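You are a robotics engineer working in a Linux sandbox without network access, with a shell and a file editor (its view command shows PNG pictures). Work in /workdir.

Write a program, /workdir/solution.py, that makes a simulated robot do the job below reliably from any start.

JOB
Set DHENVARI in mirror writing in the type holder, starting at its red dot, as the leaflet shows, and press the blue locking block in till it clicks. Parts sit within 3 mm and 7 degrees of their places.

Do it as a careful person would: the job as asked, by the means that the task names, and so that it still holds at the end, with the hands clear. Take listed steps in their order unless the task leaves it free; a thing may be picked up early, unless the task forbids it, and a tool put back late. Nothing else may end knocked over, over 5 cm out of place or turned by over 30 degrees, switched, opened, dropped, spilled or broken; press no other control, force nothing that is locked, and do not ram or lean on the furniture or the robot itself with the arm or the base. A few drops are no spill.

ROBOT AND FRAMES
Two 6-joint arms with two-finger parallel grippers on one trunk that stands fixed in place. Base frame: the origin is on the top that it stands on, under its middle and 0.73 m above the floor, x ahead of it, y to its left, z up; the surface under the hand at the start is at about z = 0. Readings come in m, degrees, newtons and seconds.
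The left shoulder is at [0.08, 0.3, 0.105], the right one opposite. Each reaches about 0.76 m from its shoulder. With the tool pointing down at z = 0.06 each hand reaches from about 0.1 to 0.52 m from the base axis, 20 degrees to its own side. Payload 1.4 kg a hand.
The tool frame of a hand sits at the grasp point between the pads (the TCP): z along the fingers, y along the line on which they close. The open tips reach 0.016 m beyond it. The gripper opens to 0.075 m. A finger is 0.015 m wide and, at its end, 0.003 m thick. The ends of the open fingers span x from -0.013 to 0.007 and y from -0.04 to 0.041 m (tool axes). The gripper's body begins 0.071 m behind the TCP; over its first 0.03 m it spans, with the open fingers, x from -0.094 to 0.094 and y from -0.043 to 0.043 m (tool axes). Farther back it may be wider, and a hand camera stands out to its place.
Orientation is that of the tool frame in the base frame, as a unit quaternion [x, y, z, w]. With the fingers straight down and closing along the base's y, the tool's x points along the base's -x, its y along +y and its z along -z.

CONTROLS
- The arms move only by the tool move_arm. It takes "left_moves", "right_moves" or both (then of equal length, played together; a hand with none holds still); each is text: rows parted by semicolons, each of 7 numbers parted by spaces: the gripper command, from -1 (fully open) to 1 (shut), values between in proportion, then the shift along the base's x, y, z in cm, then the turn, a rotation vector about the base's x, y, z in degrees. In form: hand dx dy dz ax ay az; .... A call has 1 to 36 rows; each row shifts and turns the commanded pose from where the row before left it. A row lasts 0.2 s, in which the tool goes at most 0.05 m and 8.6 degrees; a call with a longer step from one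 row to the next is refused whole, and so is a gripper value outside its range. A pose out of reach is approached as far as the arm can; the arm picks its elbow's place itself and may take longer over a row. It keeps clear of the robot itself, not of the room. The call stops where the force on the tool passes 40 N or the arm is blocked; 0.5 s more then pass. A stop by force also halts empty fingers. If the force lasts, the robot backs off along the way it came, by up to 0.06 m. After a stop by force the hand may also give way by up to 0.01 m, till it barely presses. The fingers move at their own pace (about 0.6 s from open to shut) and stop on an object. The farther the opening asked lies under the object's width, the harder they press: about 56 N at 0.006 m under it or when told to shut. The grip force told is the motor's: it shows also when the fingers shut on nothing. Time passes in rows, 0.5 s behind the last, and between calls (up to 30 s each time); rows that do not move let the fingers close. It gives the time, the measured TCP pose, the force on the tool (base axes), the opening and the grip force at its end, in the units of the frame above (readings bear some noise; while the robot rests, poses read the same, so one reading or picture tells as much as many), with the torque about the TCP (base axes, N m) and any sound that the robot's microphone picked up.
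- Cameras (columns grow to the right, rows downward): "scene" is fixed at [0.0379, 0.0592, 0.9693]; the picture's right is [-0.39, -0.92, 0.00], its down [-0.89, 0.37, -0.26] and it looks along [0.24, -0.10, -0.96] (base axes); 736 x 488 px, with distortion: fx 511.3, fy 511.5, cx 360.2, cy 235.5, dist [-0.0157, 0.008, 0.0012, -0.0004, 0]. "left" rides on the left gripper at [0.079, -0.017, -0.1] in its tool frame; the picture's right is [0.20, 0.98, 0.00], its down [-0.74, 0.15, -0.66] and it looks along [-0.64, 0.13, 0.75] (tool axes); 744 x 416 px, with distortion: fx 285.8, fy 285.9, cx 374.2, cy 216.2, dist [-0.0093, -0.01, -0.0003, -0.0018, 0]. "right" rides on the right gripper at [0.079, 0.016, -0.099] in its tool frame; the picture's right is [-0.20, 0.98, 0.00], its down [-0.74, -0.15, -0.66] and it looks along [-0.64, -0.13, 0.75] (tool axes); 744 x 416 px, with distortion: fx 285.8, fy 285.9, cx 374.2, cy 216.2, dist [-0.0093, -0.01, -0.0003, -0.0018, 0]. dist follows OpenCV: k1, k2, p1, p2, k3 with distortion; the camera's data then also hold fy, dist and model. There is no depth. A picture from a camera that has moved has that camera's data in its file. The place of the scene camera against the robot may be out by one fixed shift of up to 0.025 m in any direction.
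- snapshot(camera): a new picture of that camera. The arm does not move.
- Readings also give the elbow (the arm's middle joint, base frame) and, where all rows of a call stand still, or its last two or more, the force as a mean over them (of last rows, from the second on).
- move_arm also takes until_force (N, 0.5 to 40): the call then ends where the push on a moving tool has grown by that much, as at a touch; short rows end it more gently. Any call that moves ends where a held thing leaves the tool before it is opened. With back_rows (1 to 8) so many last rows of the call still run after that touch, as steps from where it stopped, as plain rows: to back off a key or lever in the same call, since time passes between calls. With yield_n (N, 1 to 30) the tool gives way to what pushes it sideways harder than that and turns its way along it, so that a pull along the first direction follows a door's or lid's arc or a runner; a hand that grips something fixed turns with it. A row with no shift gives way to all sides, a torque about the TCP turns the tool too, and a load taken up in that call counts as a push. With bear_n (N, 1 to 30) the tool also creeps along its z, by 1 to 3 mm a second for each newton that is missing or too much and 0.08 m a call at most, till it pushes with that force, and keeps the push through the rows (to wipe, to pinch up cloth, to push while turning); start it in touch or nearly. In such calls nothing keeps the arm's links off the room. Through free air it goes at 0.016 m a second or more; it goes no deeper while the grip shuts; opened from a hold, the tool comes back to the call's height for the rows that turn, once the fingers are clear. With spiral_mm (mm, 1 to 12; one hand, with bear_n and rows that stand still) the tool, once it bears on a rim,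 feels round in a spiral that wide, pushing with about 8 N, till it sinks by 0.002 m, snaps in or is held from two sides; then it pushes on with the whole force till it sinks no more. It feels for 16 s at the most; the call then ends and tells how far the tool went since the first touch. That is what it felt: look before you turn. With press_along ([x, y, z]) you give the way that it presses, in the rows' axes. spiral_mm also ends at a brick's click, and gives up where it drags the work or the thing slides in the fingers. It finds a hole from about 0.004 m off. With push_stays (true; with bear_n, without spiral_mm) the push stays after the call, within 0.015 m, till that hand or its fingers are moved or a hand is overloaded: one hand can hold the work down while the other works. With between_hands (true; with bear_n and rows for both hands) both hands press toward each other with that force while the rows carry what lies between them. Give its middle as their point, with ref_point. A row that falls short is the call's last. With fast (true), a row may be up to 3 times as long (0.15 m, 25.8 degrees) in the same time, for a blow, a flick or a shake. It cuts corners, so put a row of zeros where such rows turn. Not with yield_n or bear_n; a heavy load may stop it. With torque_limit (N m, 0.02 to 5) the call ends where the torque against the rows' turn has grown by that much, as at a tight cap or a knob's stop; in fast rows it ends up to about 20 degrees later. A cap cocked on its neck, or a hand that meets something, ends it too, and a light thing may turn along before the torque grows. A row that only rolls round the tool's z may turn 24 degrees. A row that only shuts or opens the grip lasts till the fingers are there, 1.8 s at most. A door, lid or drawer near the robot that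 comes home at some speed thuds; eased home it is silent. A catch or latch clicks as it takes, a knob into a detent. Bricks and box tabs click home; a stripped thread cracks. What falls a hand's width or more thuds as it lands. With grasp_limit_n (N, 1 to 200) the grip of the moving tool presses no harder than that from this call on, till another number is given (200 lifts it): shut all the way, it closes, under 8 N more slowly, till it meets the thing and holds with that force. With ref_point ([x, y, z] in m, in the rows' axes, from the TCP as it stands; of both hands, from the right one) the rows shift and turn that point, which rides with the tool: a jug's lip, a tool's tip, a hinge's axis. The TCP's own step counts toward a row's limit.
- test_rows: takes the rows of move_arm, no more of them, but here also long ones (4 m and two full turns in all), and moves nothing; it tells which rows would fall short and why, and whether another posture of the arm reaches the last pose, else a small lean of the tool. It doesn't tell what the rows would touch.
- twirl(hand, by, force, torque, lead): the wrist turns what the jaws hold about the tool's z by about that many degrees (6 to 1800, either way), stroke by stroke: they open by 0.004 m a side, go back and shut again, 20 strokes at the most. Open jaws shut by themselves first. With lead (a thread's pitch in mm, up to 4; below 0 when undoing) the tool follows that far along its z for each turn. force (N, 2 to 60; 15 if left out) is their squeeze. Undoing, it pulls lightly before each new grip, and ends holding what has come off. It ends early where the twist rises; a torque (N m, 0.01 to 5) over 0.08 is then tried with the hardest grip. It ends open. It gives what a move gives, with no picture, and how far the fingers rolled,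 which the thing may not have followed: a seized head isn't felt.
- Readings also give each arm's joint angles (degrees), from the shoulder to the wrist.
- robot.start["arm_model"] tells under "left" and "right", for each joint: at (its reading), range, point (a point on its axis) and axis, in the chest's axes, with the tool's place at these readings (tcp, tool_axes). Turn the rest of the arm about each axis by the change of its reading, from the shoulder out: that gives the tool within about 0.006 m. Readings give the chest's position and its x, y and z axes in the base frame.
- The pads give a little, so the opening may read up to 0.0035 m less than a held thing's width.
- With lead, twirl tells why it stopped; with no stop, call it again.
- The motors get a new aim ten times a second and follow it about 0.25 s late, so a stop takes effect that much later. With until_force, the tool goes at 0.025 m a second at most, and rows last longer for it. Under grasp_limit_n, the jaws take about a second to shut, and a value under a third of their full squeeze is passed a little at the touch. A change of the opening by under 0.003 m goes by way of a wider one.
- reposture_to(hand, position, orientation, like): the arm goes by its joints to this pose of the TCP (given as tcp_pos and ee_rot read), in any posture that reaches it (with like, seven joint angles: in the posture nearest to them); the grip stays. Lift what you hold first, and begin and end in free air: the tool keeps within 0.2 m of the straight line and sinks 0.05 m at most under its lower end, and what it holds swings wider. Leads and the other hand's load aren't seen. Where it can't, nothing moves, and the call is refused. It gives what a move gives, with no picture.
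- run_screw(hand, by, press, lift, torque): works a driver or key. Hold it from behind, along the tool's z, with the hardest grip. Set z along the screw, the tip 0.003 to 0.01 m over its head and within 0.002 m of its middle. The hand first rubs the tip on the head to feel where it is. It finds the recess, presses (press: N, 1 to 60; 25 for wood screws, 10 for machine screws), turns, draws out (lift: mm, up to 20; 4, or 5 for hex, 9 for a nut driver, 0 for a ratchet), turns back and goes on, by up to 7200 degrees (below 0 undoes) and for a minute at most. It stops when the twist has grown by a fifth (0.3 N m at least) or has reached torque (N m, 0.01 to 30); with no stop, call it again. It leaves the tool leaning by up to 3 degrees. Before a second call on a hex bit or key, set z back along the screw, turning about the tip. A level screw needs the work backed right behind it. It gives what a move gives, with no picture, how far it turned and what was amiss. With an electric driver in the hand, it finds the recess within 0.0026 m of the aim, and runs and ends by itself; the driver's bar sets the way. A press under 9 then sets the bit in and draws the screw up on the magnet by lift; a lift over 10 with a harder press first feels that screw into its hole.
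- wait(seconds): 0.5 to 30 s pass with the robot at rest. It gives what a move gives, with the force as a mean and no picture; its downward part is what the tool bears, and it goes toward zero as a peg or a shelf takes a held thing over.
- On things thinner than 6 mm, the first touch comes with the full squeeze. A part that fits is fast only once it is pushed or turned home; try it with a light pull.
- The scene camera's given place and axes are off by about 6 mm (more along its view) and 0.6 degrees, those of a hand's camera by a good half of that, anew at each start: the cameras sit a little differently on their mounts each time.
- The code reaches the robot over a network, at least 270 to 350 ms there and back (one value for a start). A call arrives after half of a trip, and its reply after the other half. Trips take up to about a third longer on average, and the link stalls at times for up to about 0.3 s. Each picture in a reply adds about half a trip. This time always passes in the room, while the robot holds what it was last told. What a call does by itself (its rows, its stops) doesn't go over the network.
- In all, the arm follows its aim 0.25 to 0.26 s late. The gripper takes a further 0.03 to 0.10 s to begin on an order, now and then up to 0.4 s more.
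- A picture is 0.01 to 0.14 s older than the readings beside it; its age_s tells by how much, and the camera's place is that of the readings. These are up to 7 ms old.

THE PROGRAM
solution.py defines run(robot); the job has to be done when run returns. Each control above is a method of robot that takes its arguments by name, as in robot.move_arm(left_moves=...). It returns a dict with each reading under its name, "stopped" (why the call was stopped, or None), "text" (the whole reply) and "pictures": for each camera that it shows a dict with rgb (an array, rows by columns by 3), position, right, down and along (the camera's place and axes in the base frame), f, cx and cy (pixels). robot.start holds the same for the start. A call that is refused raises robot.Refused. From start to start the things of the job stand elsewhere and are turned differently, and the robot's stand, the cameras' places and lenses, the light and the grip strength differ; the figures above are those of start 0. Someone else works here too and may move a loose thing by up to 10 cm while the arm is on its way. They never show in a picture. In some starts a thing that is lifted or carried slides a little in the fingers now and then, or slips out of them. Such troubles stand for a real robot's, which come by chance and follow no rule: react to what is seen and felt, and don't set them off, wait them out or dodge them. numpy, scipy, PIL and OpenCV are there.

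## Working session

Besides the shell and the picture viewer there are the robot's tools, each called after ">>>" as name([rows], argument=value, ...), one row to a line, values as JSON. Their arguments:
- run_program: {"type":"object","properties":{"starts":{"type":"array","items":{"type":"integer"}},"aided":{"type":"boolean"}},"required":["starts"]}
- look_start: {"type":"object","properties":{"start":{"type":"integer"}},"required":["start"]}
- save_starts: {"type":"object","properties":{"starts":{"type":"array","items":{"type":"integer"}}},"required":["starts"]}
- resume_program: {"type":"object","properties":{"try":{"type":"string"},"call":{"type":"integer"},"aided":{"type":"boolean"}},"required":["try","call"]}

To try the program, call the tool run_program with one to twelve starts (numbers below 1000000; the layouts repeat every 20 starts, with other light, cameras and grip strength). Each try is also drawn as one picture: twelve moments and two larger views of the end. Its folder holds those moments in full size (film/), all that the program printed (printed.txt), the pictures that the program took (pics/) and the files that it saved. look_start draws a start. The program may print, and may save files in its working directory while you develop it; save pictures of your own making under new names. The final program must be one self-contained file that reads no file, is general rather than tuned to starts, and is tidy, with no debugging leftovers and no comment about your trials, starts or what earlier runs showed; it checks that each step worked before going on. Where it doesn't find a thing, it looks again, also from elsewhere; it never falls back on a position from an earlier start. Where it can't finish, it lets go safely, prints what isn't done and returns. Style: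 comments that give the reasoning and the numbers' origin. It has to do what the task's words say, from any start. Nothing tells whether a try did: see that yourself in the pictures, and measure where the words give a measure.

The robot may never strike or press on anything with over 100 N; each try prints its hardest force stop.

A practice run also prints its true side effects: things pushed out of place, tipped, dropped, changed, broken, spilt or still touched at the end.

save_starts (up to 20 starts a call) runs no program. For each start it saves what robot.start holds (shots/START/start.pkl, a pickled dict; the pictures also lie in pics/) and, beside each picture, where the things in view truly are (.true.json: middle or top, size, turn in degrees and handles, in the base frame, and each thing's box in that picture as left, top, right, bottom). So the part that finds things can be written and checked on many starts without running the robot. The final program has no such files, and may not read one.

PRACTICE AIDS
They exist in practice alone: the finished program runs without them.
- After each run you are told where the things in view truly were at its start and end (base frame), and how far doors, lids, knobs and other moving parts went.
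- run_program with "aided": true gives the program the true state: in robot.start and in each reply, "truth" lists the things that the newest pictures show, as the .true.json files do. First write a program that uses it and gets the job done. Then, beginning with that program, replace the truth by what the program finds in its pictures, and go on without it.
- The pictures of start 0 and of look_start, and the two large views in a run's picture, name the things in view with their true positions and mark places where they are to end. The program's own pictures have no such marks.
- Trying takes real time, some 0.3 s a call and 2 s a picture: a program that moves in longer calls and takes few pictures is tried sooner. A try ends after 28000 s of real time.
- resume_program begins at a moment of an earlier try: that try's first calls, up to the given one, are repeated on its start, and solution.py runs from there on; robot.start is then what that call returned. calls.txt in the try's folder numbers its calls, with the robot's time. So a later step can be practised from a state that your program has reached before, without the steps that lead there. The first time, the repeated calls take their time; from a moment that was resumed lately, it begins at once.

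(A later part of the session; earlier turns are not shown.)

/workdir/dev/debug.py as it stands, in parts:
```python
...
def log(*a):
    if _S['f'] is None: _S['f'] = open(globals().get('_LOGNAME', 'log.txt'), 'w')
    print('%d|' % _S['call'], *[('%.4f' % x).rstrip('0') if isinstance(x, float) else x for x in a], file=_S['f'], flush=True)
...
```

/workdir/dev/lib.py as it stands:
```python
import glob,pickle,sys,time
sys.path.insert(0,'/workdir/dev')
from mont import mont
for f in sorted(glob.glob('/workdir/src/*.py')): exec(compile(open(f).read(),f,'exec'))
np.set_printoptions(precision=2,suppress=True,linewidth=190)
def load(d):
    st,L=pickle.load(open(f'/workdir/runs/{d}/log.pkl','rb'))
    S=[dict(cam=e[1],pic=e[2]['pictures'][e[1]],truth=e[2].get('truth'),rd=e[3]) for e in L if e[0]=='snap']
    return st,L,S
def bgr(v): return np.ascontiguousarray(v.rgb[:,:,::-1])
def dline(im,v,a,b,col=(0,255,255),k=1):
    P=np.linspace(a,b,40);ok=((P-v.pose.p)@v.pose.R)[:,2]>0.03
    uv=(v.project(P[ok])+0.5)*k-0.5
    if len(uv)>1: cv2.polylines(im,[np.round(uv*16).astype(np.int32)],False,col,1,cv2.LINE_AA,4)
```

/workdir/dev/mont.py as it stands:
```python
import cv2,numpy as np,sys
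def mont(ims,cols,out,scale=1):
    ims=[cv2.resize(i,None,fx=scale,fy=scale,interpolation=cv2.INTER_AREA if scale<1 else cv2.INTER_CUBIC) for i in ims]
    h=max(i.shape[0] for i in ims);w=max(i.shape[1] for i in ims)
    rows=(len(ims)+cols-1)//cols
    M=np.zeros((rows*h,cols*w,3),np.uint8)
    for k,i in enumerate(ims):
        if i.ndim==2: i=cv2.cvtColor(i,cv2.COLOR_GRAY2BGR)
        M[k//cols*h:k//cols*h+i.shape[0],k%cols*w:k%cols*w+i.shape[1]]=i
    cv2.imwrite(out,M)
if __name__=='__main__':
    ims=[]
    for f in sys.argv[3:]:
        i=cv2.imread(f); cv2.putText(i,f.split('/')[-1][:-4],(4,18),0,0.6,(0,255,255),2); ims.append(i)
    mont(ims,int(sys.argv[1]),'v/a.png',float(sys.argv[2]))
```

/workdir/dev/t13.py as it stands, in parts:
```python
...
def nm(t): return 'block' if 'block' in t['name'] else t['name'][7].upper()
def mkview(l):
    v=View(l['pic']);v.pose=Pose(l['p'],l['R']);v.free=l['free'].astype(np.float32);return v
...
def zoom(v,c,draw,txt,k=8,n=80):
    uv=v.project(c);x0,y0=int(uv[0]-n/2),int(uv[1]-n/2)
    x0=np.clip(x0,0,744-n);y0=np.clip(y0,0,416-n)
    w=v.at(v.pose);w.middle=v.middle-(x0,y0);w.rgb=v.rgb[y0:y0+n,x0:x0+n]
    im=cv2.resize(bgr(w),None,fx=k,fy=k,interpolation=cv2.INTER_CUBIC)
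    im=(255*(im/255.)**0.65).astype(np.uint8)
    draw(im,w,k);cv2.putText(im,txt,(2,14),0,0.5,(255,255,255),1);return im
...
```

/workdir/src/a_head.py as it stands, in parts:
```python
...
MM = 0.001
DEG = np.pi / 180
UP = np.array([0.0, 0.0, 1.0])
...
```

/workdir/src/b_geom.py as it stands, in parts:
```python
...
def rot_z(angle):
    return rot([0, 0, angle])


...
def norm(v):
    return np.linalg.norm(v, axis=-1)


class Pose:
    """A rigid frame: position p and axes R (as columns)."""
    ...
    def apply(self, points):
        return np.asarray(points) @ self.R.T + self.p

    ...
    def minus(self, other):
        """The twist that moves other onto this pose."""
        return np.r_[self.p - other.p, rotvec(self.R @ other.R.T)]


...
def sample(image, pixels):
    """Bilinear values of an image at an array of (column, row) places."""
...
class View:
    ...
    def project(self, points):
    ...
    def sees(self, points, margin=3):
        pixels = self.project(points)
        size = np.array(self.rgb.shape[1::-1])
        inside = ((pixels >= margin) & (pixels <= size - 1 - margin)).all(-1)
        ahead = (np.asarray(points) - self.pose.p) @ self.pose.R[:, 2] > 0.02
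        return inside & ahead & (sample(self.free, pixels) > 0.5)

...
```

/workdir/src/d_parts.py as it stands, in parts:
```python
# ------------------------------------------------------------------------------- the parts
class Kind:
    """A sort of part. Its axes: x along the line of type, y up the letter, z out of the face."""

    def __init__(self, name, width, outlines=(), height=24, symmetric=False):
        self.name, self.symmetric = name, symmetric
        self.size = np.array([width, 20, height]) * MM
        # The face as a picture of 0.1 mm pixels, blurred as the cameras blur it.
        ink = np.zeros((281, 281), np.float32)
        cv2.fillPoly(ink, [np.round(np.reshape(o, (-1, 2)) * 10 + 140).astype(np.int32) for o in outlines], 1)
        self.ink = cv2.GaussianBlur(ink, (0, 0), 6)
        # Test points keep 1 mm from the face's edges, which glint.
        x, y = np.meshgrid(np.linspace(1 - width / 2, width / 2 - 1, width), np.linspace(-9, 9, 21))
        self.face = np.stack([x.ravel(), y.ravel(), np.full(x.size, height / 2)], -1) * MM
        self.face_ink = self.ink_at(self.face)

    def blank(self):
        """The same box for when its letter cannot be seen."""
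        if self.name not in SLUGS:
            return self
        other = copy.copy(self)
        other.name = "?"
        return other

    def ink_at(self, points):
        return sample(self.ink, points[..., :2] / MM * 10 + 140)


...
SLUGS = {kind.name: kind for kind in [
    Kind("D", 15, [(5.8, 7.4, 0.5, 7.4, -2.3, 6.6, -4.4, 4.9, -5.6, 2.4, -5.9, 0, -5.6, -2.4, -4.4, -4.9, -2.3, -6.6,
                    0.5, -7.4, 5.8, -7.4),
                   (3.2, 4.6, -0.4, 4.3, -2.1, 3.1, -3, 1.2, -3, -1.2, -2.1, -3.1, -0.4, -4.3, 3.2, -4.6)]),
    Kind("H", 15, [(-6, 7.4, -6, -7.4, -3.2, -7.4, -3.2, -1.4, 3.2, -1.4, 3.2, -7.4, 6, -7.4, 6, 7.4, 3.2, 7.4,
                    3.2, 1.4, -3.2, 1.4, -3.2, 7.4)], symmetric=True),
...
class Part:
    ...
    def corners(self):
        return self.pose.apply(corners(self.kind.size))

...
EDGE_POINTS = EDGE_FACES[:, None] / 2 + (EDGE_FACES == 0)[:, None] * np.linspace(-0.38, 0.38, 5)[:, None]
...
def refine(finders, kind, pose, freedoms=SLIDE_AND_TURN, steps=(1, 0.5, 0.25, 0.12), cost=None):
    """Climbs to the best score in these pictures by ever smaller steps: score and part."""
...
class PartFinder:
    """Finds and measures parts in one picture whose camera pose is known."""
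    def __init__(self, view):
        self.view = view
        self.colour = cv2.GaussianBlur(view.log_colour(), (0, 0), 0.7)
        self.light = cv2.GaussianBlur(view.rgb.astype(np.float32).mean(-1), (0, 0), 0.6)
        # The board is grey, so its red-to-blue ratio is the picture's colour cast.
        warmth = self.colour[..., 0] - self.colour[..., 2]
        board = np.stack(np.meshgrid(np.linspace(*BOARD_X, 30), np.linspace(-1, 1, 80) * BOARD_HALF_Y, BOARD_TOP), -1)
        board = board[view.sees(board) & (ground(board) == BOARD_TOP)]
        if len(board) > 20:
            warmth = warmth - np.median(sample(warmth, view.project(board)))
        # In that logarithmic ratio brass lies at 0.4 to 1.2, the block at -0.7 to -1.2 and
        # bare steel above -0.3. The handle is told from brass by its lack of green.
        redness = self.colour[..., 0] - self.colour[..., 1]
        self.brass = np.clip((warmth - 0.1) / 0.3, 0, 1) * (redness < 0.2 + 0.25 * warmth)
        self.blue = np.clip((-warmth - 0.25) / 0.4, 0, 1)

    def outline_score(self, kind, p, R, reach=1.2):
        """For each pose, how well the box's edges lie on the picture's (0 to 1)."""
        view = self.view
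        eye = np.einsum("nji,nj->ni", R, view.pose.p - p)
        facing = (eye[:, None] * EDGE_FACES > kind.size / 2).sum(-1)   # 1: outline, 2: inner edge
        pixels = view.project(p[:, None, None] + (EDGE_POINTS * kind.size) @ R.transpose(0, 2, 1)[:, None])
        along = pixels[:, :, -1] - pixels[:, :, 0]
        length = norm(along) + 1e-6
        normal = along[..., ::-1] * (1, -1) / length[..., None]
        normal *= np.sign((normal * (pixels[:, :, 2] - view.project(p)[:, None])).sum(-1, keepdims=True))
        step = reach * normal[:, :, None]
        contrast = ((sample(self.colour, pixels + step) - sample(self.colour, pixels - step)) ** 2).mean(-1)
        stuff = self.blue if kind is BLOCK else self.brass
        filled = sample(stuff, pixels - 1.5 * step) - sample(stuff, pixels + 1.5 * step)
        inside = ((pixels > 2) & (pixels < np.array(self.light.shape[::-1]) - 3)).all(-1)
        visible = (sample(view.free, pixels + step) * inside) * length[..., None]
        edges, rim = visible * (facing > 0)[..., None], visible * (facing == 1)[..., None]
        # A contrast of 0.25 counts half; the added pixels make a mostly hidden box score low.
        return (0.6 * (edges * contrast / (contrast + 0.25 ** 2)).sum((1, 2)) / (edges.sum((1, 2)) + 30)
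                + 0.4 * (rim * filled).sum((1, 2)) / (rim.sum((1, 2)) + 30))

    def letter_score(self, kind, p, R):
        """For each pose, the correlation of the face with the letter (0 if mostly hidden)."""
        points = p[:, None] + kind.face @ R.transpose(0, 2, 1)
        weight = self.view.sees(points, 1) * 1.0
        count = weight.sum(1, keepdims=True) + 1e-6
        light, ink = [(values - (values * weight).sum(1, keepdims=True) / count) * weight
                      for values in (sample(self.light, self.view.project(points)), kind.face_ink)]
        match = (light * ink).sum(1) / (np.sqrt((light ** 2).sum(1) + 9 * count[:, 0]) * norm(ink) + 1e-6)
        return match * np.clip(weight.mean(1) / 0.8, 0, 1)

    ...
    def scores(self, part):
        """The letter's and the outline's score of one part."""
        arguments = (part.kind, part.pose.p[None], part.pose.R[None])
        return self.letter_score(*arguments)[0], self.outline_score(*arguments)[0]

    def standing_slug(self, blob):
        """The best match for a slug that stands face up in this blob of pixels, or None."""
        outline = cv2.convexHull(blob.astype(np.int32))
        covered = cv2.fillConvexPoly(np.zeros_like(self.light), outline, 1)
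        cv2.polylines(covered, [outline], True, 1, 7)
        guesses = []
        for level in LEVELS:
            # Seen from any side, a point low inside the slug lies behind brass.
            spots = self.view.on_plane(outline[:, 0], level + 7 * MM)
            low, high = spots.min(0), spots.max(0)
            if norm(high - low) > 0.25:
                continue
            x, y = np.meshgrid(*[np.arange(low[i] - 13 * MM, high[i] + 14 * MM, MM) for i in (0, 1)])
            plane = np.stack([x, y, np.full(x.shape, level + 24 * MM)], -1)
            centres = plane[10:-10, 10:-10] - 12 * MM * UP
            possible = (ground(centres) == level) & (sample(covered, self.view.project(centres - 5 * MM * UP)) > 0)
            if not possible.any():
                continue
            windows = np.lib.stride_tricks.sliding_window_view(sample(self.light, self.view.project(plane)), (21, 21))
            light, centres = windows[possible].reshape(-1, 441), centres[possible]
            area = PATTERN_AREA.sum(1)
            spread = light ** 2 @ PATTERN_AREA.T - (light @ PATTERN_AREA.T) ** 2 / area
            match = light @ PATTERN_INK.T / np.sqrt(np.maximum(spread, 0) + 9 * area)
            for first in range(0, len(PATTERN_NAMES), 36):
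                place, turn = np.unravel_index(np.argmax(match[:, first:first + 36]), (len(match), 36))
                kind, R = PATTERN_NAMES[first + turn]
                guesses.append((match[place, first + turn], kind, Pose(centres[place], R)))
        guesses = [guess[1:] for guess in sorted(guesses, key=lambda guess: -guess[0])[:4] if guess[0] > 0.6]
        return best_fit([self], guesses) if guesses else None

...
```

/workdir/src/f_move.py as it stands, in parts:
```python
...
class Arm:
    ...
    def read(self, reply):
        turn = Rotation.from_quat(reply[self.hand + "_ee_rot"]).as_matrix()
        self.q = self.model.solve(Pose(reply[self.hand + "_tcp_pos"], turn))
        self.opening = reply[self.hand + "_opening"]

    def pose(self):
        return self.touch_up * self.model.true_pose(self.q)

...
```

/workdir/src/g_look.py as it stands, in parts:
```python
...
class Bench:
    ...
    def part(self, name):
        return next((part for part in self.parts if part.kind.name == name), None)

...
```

View /workdir/v/a.png

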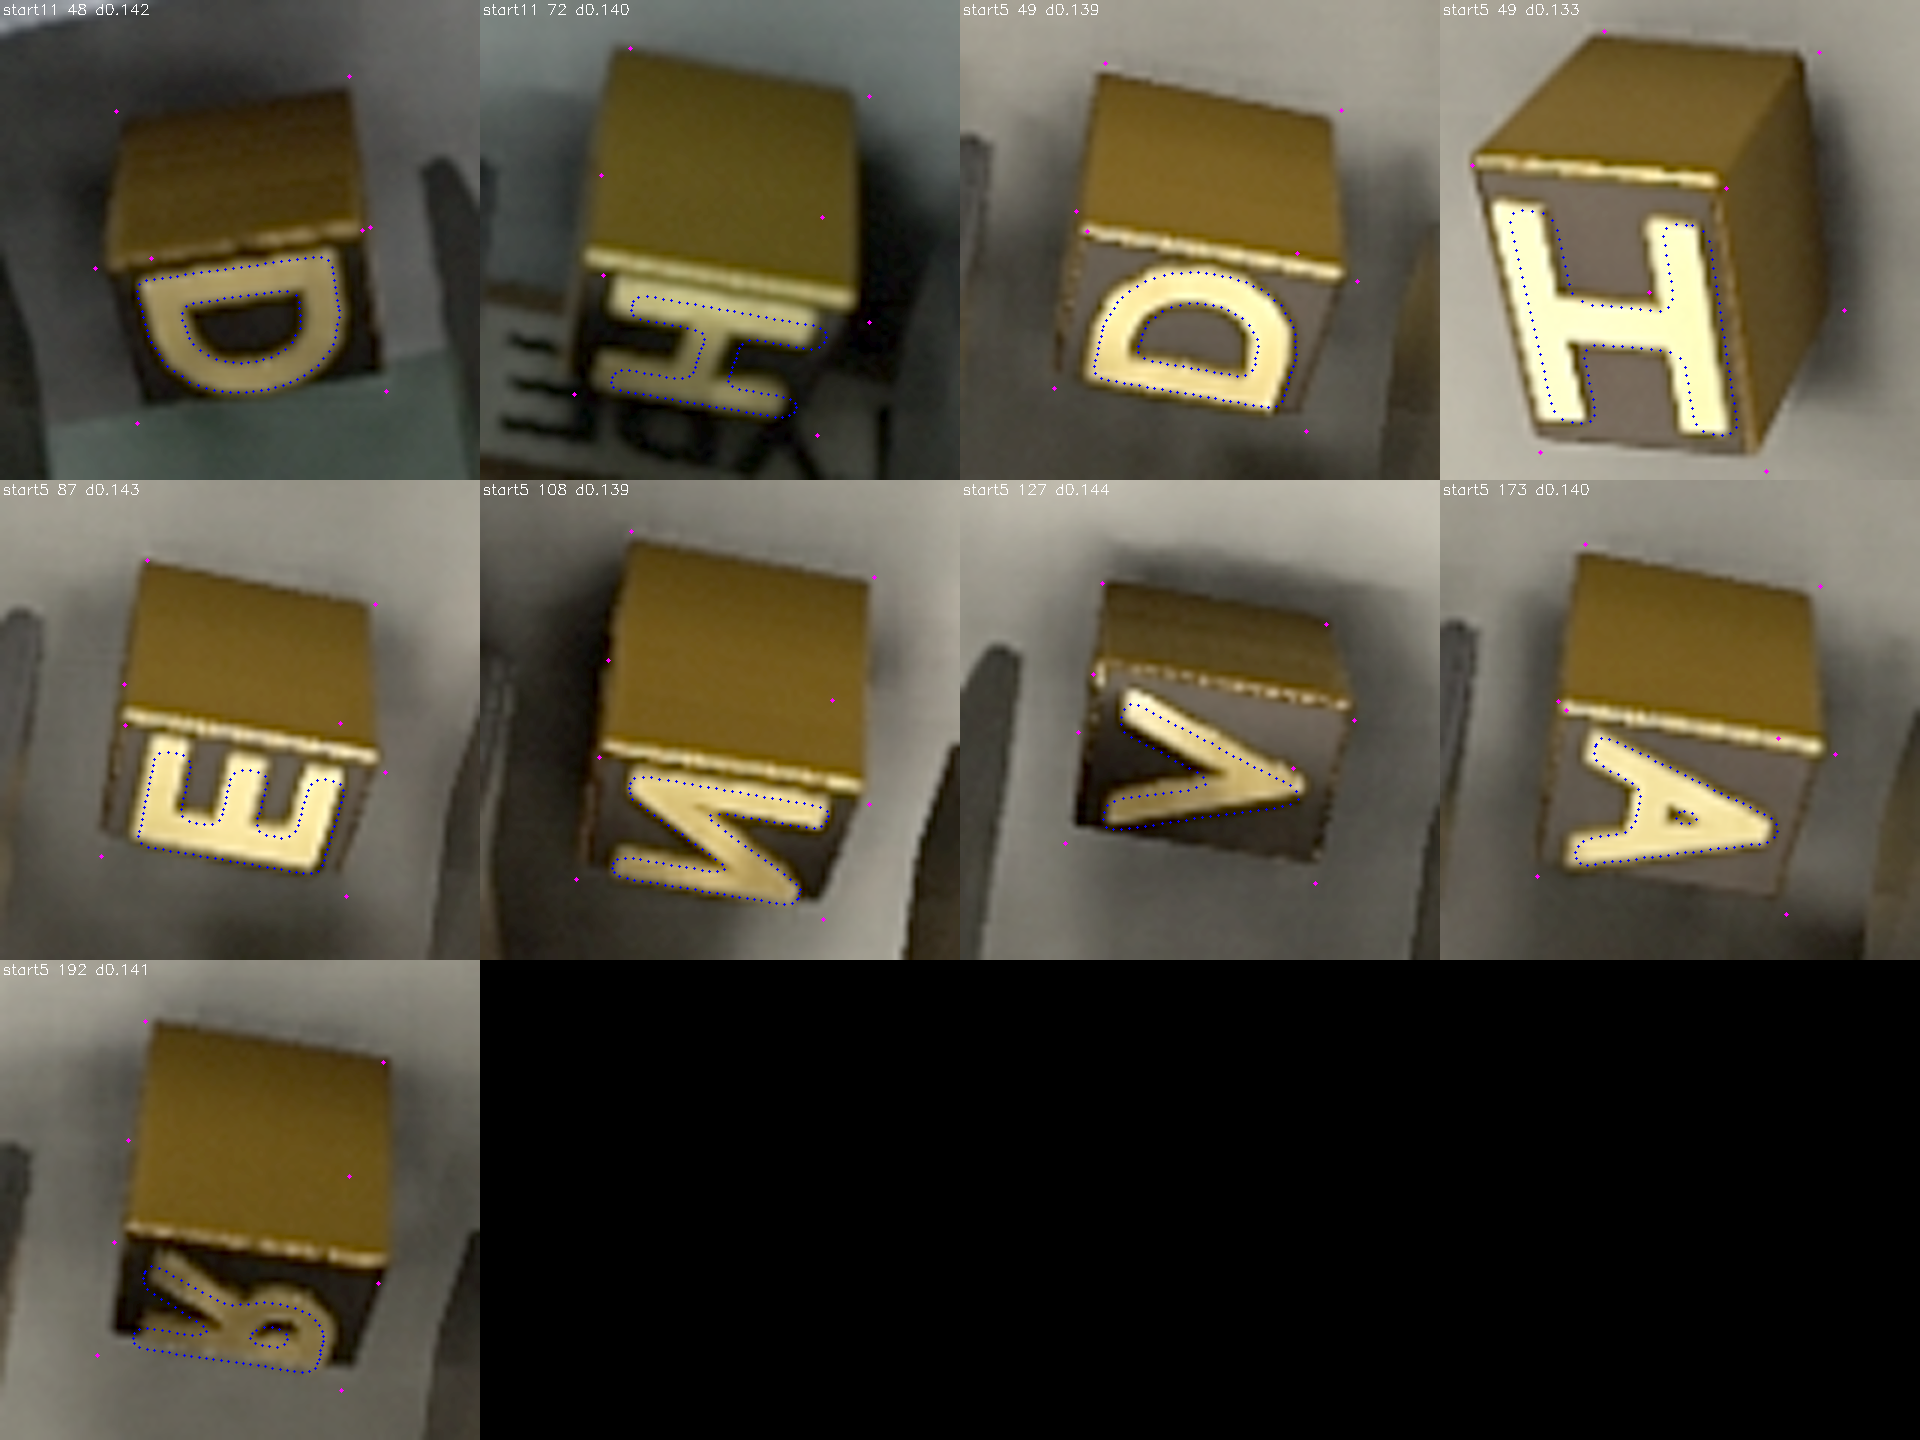

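```bash
cd /workdir; python - <<'E'
import re
p='src/d_parts.py';s=open(p).read()
s=s.replace('''class Kind:
    """A sort of part.''','''RELIEF = 1.3 * MM    # how far a letter stands over the dark shoulder of its slug
BEVEL = 0.3 * MM     # how far the rounded edges show inside the box


class Kind:
    """A sort of part.''')
s=s.replace('''        self.size = np.array([width, 20, height]) * MM
''','''        self.size = np.array([width, 20, height]) * MM
        self.relief = 0 if name == "block" else RELIEF
''')
s=s.replace('''        pixels = view.project(p[:, None, None] + (EDGE_POINTS * kind.size) @ R.transpose(0, 2, 1)[:, None])
''','''        body = EDGE_POINTS * (kind.size - 2 * BEVEL - kind.relief * UP) - kind.relief / 2 * UP
        pixels = view.project(p[:, None, None] + body @ R.transpose(0, 2, 1)[:, None])
''')
s=s.replace('''        weight = self.view.sees(points, 1) * 1.0
        count = weight.sum(1, keepdims=True) + 1e-6
        light, ink = [(values - (values * weight).sum(1, keepdims=True) / count) * weight
                      for values in (sample(self.light, self.view.project(points)), kind.face_ink)]
''','''        # A slanted ray that misses the letter's top meets its flank, the shoulder or what lies behind.
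        ray = (p[0] - self.view.pose.p) @ R[0]
        below = kind.face + kind.relief * ray / max(-ray[2], 0.3 * norm(ray))
        shown = np.maximum(kind.face_ink, FLANK * kind.ink_at(below))
        on_slug = (np.abs(below) < kind.size / 2 - 0.9 * MM).all(-1) | (kind.face_ink > 0.8)
        visible = self.view.sees(points, 1)
        weight = visible * on_slug * 1.0
        count = weight.sum(1, keepdims=True) + 1e-6
        light, ink = [(values - (values * weight).sum(1, keepdims=True) / count) * weight
                      for values in (sample(self.light, self.view.project(points)), shown)]
''')
s=s.replace("return match * np.clip(weight.mean(1) / 0.8, 0, 1)","return match * np.clip(visible.mean(1) / 0.8, 0, 1)")
s=s.replace("BEVEL = 0.3","FLANK = 0.6\nBEVEL = 0.3")
open(p,'w').write(s)
E
cat > dev/t14.py <<'E'
from t13 import *
D=[]
for l in L:
    v=mkview(l);F=None
    for t in l['truth'] or []:
        if 'slug' in t['name'] and t['tilt']==0:
            c=np.array(t['centre'])-l['org']
            if norm(c-v.pose.p)<0.19 and v.sees(c+corners(np.ones(3)*.02)).all() and c[2]<0.03 and not l['held']:
                F=F or PartFinder(v);D.append((F,SLUGS[nm(t)],Pose(c,rot_z(t['yaw']*DEG))))
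print(len(D))
def ev(tag):
    o=[]
    for F,K,P in D:
        p=refine([F],K,P)[1];e=p.pose.minus(P);d=(P.p-F.view.pose.p)[:2];d/=norm(d)
        o.append((*F.scores(p),e[:2]@d/MM,e[5]/DEG))
    o=np.array(o);print(tag,'letter',np.percentile(o[:,0],[0,10,50]).round(3),'outl',np.percentile(o[:,1],[0,10,50]).round(3),'range err %.2f+-%.2f'%(o[:,2].mean(),o[:,2].std()),'yaw sd %.2f'%o[:,3].std())
import lib
np.set_printoptions(precision=3)
for r in (0,0.8,1.2,1.6,2.0):
    for K in SLUGS.values(): K.relief=r*MM
    ev('relief %.1f'%r)
for K in SLUGS.values(): K.relief=1.3*MM
for b in (0,0.15,0.3,0.5):
    lib.BEVEL=b*MM;ev('bevel %.2f'%b)
lib.BEVEL=.3*MM
for f in (0,0.4,0.8,1):
    lib.FLANK=f;ev('flank %.1f'%f)
lib.FLANK=.6
Fs=set(d[0] for d in D)
for F in Fs: F.l0=F.light
for F in Fs: F.light=np.sqrt(F.l0+4)*20
ev('sqrt')
for F in Fs: F.light=np.log(F.l0+16)*100
ev('log')
E
export OMP_NUM_THREADS=1 OPENBLAS_NUM_THREADS=1; time python dev/t14.py
```

```text
88
relief 0.0 letter [0.188 0.404 0.654] outl [0.438 0.5   0.641] range err -0.41+-0.72 yaw sd 2.26
relief 0.8 letter [0.18  0.425 0.652] outl [0.416 0.489 0.651] range err -0.38+-0.72 yaw sd 2.33
relief 1.2 letter [0.736 0.829 0.965] outl [0.497 0.579 0.7  ] range err -0.42+-0.46 yaw sd 0.90
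relief 1.6 letter [0.728 0.833 0.954] outl [0.483 0.569 0.695] range err -0.30+-0.45 yaw sd 0.85
relief 2.0 letter [0.708 0.823 0.94 ] outl [0.466 0.568 0.684] range err -0.25+-0.46 yaw sd 0.79
bevel 0.00 letter [0.737 0.831 0.964] outl [0.565 0.62  0.715] range err -0.36+-0.45 yaw sd 0.68
bevel 0.15 letter [0.733 0.83  0.964] outl [0.558 0.608 0.717] range err -0.38+-0.45 yaw sd 0.72
bevel 0.30 letter [0.737 0.828 0.963] outl [0.496 0.577 0.7  ] range err -0.38+-0.45 yaw sd 0.87
bevel 0.50 letter [0.732 0.829 0.962] outl [0.392 0.521 0.641] range err -0.42+-0.47 yaw sd 0.97
flank 0.0 letter [0.704 0.83  0.973] outl [0.5   0.585 0.697] range err -0.50+-0.50 yaw sd 0.79
flank 0.4 letter [0.719 0.831 0.97 ] outl [0.496 0.583 0.702] range err -0.46+-0.48 yaw sd 0.86
flank 0.8 letter [0.738 0.819 0.949] outl [0.486 0.571 0.696] range err -0.24+-0.46 yaw sd 0.92
flank 1.0 letter [0.757 0.819 0.944] outl [0.472 0.557 0.69 ] range err -0.06+-0.47 yaw sd 0.89
sqrt letter [0.778 0.823 0.963] outl [0.496 0.576 0.7  ] range err -0.37+-0.45 yaw sd 0.90
log letter [0.751 0.84  0.958] outl [0.488 0.573 0.7  ] range err -0.36+-0.45 yaw sd 0.93
real	1m19.550s
user	1m15.385s
sys	0m1.331s
```

```bash
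cd /workdir; sed -i 's/(np.abs(below) < kind.size \/ 2 - 0.9 \* MM).all(-1)/(np.abs(below) < kind.size \/ 2 - 0.9 * MM)[:, :2].all(-1)/; s/^BEVEL = 0.3/BEVEL = 0.1/' src/d_parts.py
python - <<'E'
s=open('/workdir/dev/t14.py').read()
s=s[:s.index('for r in (0,')]+'''
for r in (0.5,0.8,1.1,1.4):
    for K in SLUGS.values(): K.relief=r*MM
    ev('relief %.1f'%r)
for K in SLUGS.values(): K.relief=1.1*MM
o=[]
for F,K,P in D:
    p=refine([F],K,P)[1];o.append((F.scores(p)[0],F,p))
o.sort(key=lambda a:a[0]);ims=[]
for sc,F,p in o[:24:2]:
    def draw(im,w,k):
        for cn in cv2.findContours((p.kind.ink>0.5).astype(np.uint8),cv2.RETR_LIST,cv2.CHAIN_APPROX_NONE)[0]:
            q=np.c_[(cn[::6,0]-140)*0.1*MM,np.full(len(cn[::6]),12*MM)]
            for u in w.project(p.pose.apply(q)): cv2.circle(im,tuple(np.round((u+.5)*k-.5).astype(int)),1,(255,0,0),-1)
    ims.append(zoom(F.view,p.pose.p,draw,'%.2f'%sc,4))
mont(ims,4,'v/a.png')
'''
open('/workdir/dev/t14.py','w').write(s)
E
export OMP_NUM_THREADS=1 OPENBLAS_NUM_THREADS=1; time python dev/t14.py
```

```text
88
relief 0.5 letter [0.704 0.837 0.97 ] outl [0.553 0.592 0.69 ] range err -0.50+-0.49 yaw sd 0.78
relief 0.8 letter [0.704 0.841 0.969] outl [0.562 0.605 0.695] range err -0.48+-0.48 yaw sd 0.87
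relief 1.1 letter [0.733 0.834 0.965] outl [0.566 0.613 0.715] range err -0.43+-0.47 yaw sd 0.71
relief 1.4 letter [0.734 0.83  0.962] outl [0.565 0.616 0.723] range err -0.35+-0.45 yaw sd 0.69
real	0m26.322s
user	0m24.421s
sys	0m1.020s
```

View /workdir/v/a.png

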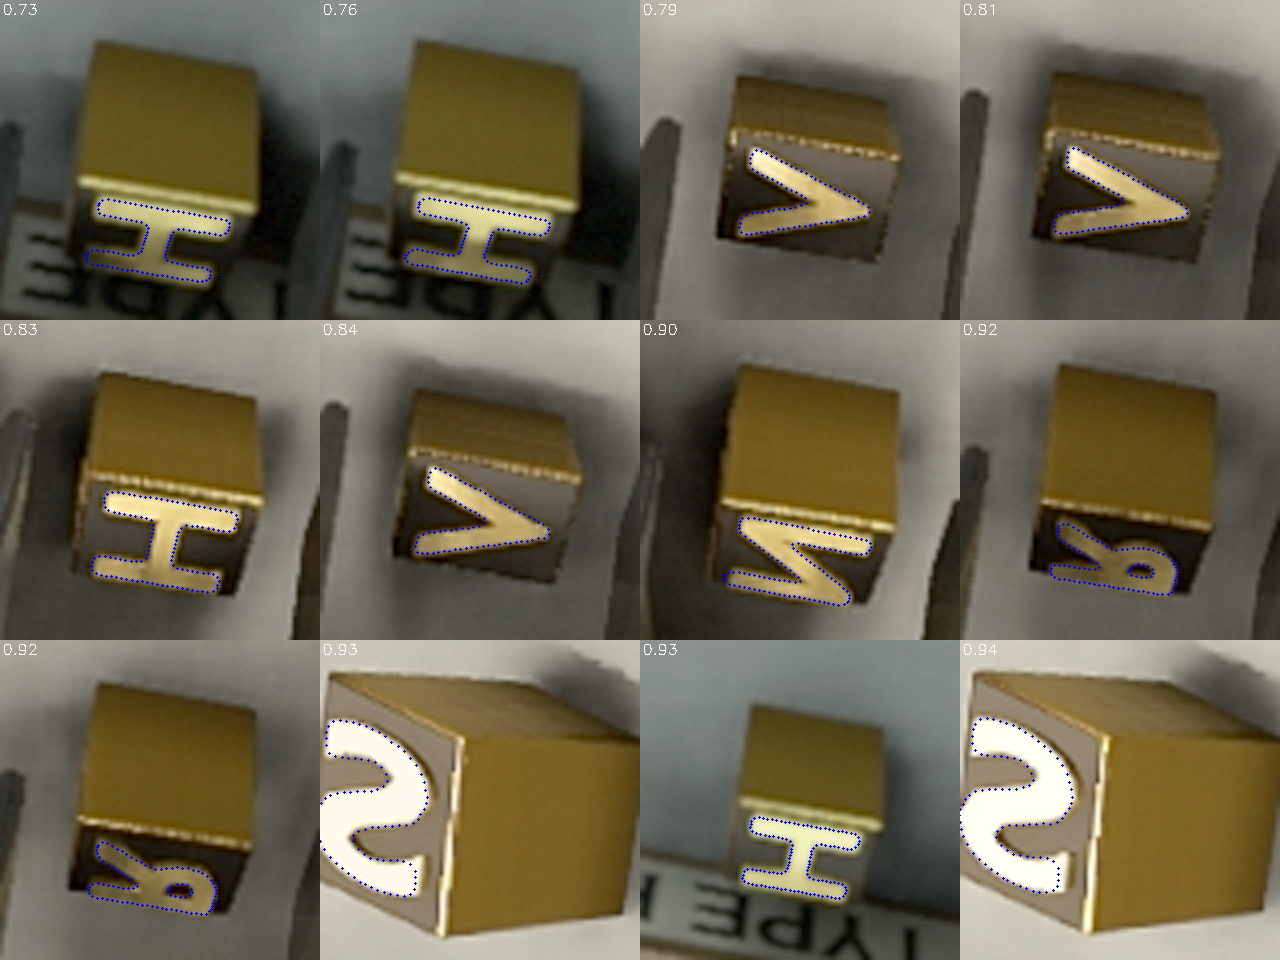

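```bash
cd /workdir; python - <<'E'
p='src/d_parts.py';s=open(p).read()
s=s.replace('''RELIEF = 1.3 * MM    # how far a letter stands over the dark shoulder of its slug
FLANK = 0.6
BEVEL = 0.1 * MM     # how far the rounded edges show inside the box
''','''RELIEF = 1.4 * MM    # how far a letter stands over the dark shoulder of its slug
''')
s=s.replace("(kind.size - 2 * BEVEL - kind.relief * UP)","(kind.size - kind.relief * UP)")
s=s.replace("FLANK * kind","0.6 * kind")
s=s.replace('''        count = weight.sum(1, keepdims=True) + 1e-6
        light, ink = [(values - (values * weight).sum(1, keepdims=True) / count) * weight
                      for values in (sample(self.light, self.view.project(points)), shown)]
        match = (light * ink).sum(1) / (np.sqrt((light ** 2).sum(1) + 9 * count[:, 0]) * norm(ink) + 1e-6)
''','''        # The hand's shadow often lies across the face, so a slope is taken off with the mean.
        slope = weight[..., None] * (kind.face / kind.face[-1])
        inverse = np.linalg.inv(slope.transpose(0, 2, 1) @ slope + 1e-3 * np.eye(3))
        light, ink = [values * weight - (slope @ inverse @ ((values * weight)[:, None] @ slope).transpose(0, 2, 1))[..., 0]
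                      for values in (sample(self.light, self.view.project(points)), shown)]
        match = (light * ink).sum(1) / (np.sqrt((light ** 2).sum(1) + GRAIN ** 2 * weight.sum(1)) * norm(ink) + 1e-6)
''')
s=s.replace("self.light = cv2.GaussianBlur(view.rgb.astype(np.float32).mean(-1), (0, 0), 0.6)","self.light = np.log(cv2.GaussianBlur(view.rgb.astype(np.float32).mean(-1), (0, 0), 0.6) + 40)")
s=s.replace("np.maximum(spread, 0) + 9 * area)","np.maximum(spread, 0) + GRAIN ** 2 * area)")
s=s.replace("RELIEF = 1.4","GRAIN = 0.025        # a picture's noise, in the logarithm of its brightness\nRELIEF = 1.4")
s=s.replace("""            light, centres = windows[possible].reshape(-1, 441), centres[possible]
""","""            light, centres = windows[possible].reshape(-1, 441) - np.mean(self.light), centres[possible]
""")
open(p,'w').write(s)
s=open('/workdir/dev/t14.py').read()
s=s[:s.index('for r in (0.5')]+'''
ev('now')
Fs=set(d[0] for d in D)
for F in Fs: F.l0=np.exp(F.light)-40
for c in (16,100):
  for F in Fs: F.light=np.log(F.l0+c)
  ev('log%d'%c)
for F in Fs: F.light=np.log(F.l0+40)
o=[]
for F,K,P in D[::2]:
    best=max((F.scores(refine([F],k2,P*Pose(R=rot_z(q*np.pi/2)),steps=(2,1,.5))[1])[0],k2.name+str(q)) for k2 in SLUGS.values() for q in range(4) if not(k2 is K and (q==0 or q==2 and K.symmetric)))
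    o.append('%s>%s %.2f'%(K.name,best[1],best[0]))
print(o)
'''
open('/workdir/dev/t14.py','w').write(s)
E
export OMP_NUM_THREADS=1 OPENBLAS_NUM_THREADS=1; time python dev/t14.py
```

```text
88
now letter [0.869 0.928 0.967] outl [0.564 0.622 0.718] range err -0.31+-0.46 yaw sd 0.67
log16 letter [0.865 0.931 0.966] outl [0.564 0.622 0.718] range err -0.31+-0.46 yaw sd 0.66
log100 letter [0.873 0.919 0.964] outl [0.564 0.622 0.719] range err -0.31+-0.46 yaw sd 0.68
['V>I0 0.90', 'D>O0 0.82', 'D>O0 0.83', 'D>O0 0.83', 'D>O0 0.84', 'H>I2 0.95', 'H>I0 0.95', 'H>I2 0.95', 'H>I2 0.95', 'D>O0 0.87', 'N>I2 0.91', 'H>I0 0.88', 'H>I0 0.87', 'H>I0 0.88', 'I>V2 0.67', 'D>O0 0.82', 'D>O0 0.86', 'H>I0 0.89', 'H>I2 0.87', 'A>V2 0.88', 'E>I2 0.81', 'E>I2 0.87', 'E>I2 0.87', 'A>V2 0.82', 'N>I0 0.92', 'I>R0 0.61', 'V>I0 0.86', 'V>I2 0.87', 'S>I1 0.68', 'V>I0 0.87', 'V>I2 0.86', 'V>I2 0.87', 'V>A2 0.85', 'S>E1 0.69', 'A>V2 0.89', 'R>I2 0.71', 'R>I2 0.73', 'O>D0 0.89', 'R>I2 0.76', 'R>I0 0.71', 'O>D0 0.89', 'R>I2 0.78', 'R>I2 0.70', 'O>D0 0.89']
real	1m59.397s
user	1m55.050s
sys	0m1.316s
```

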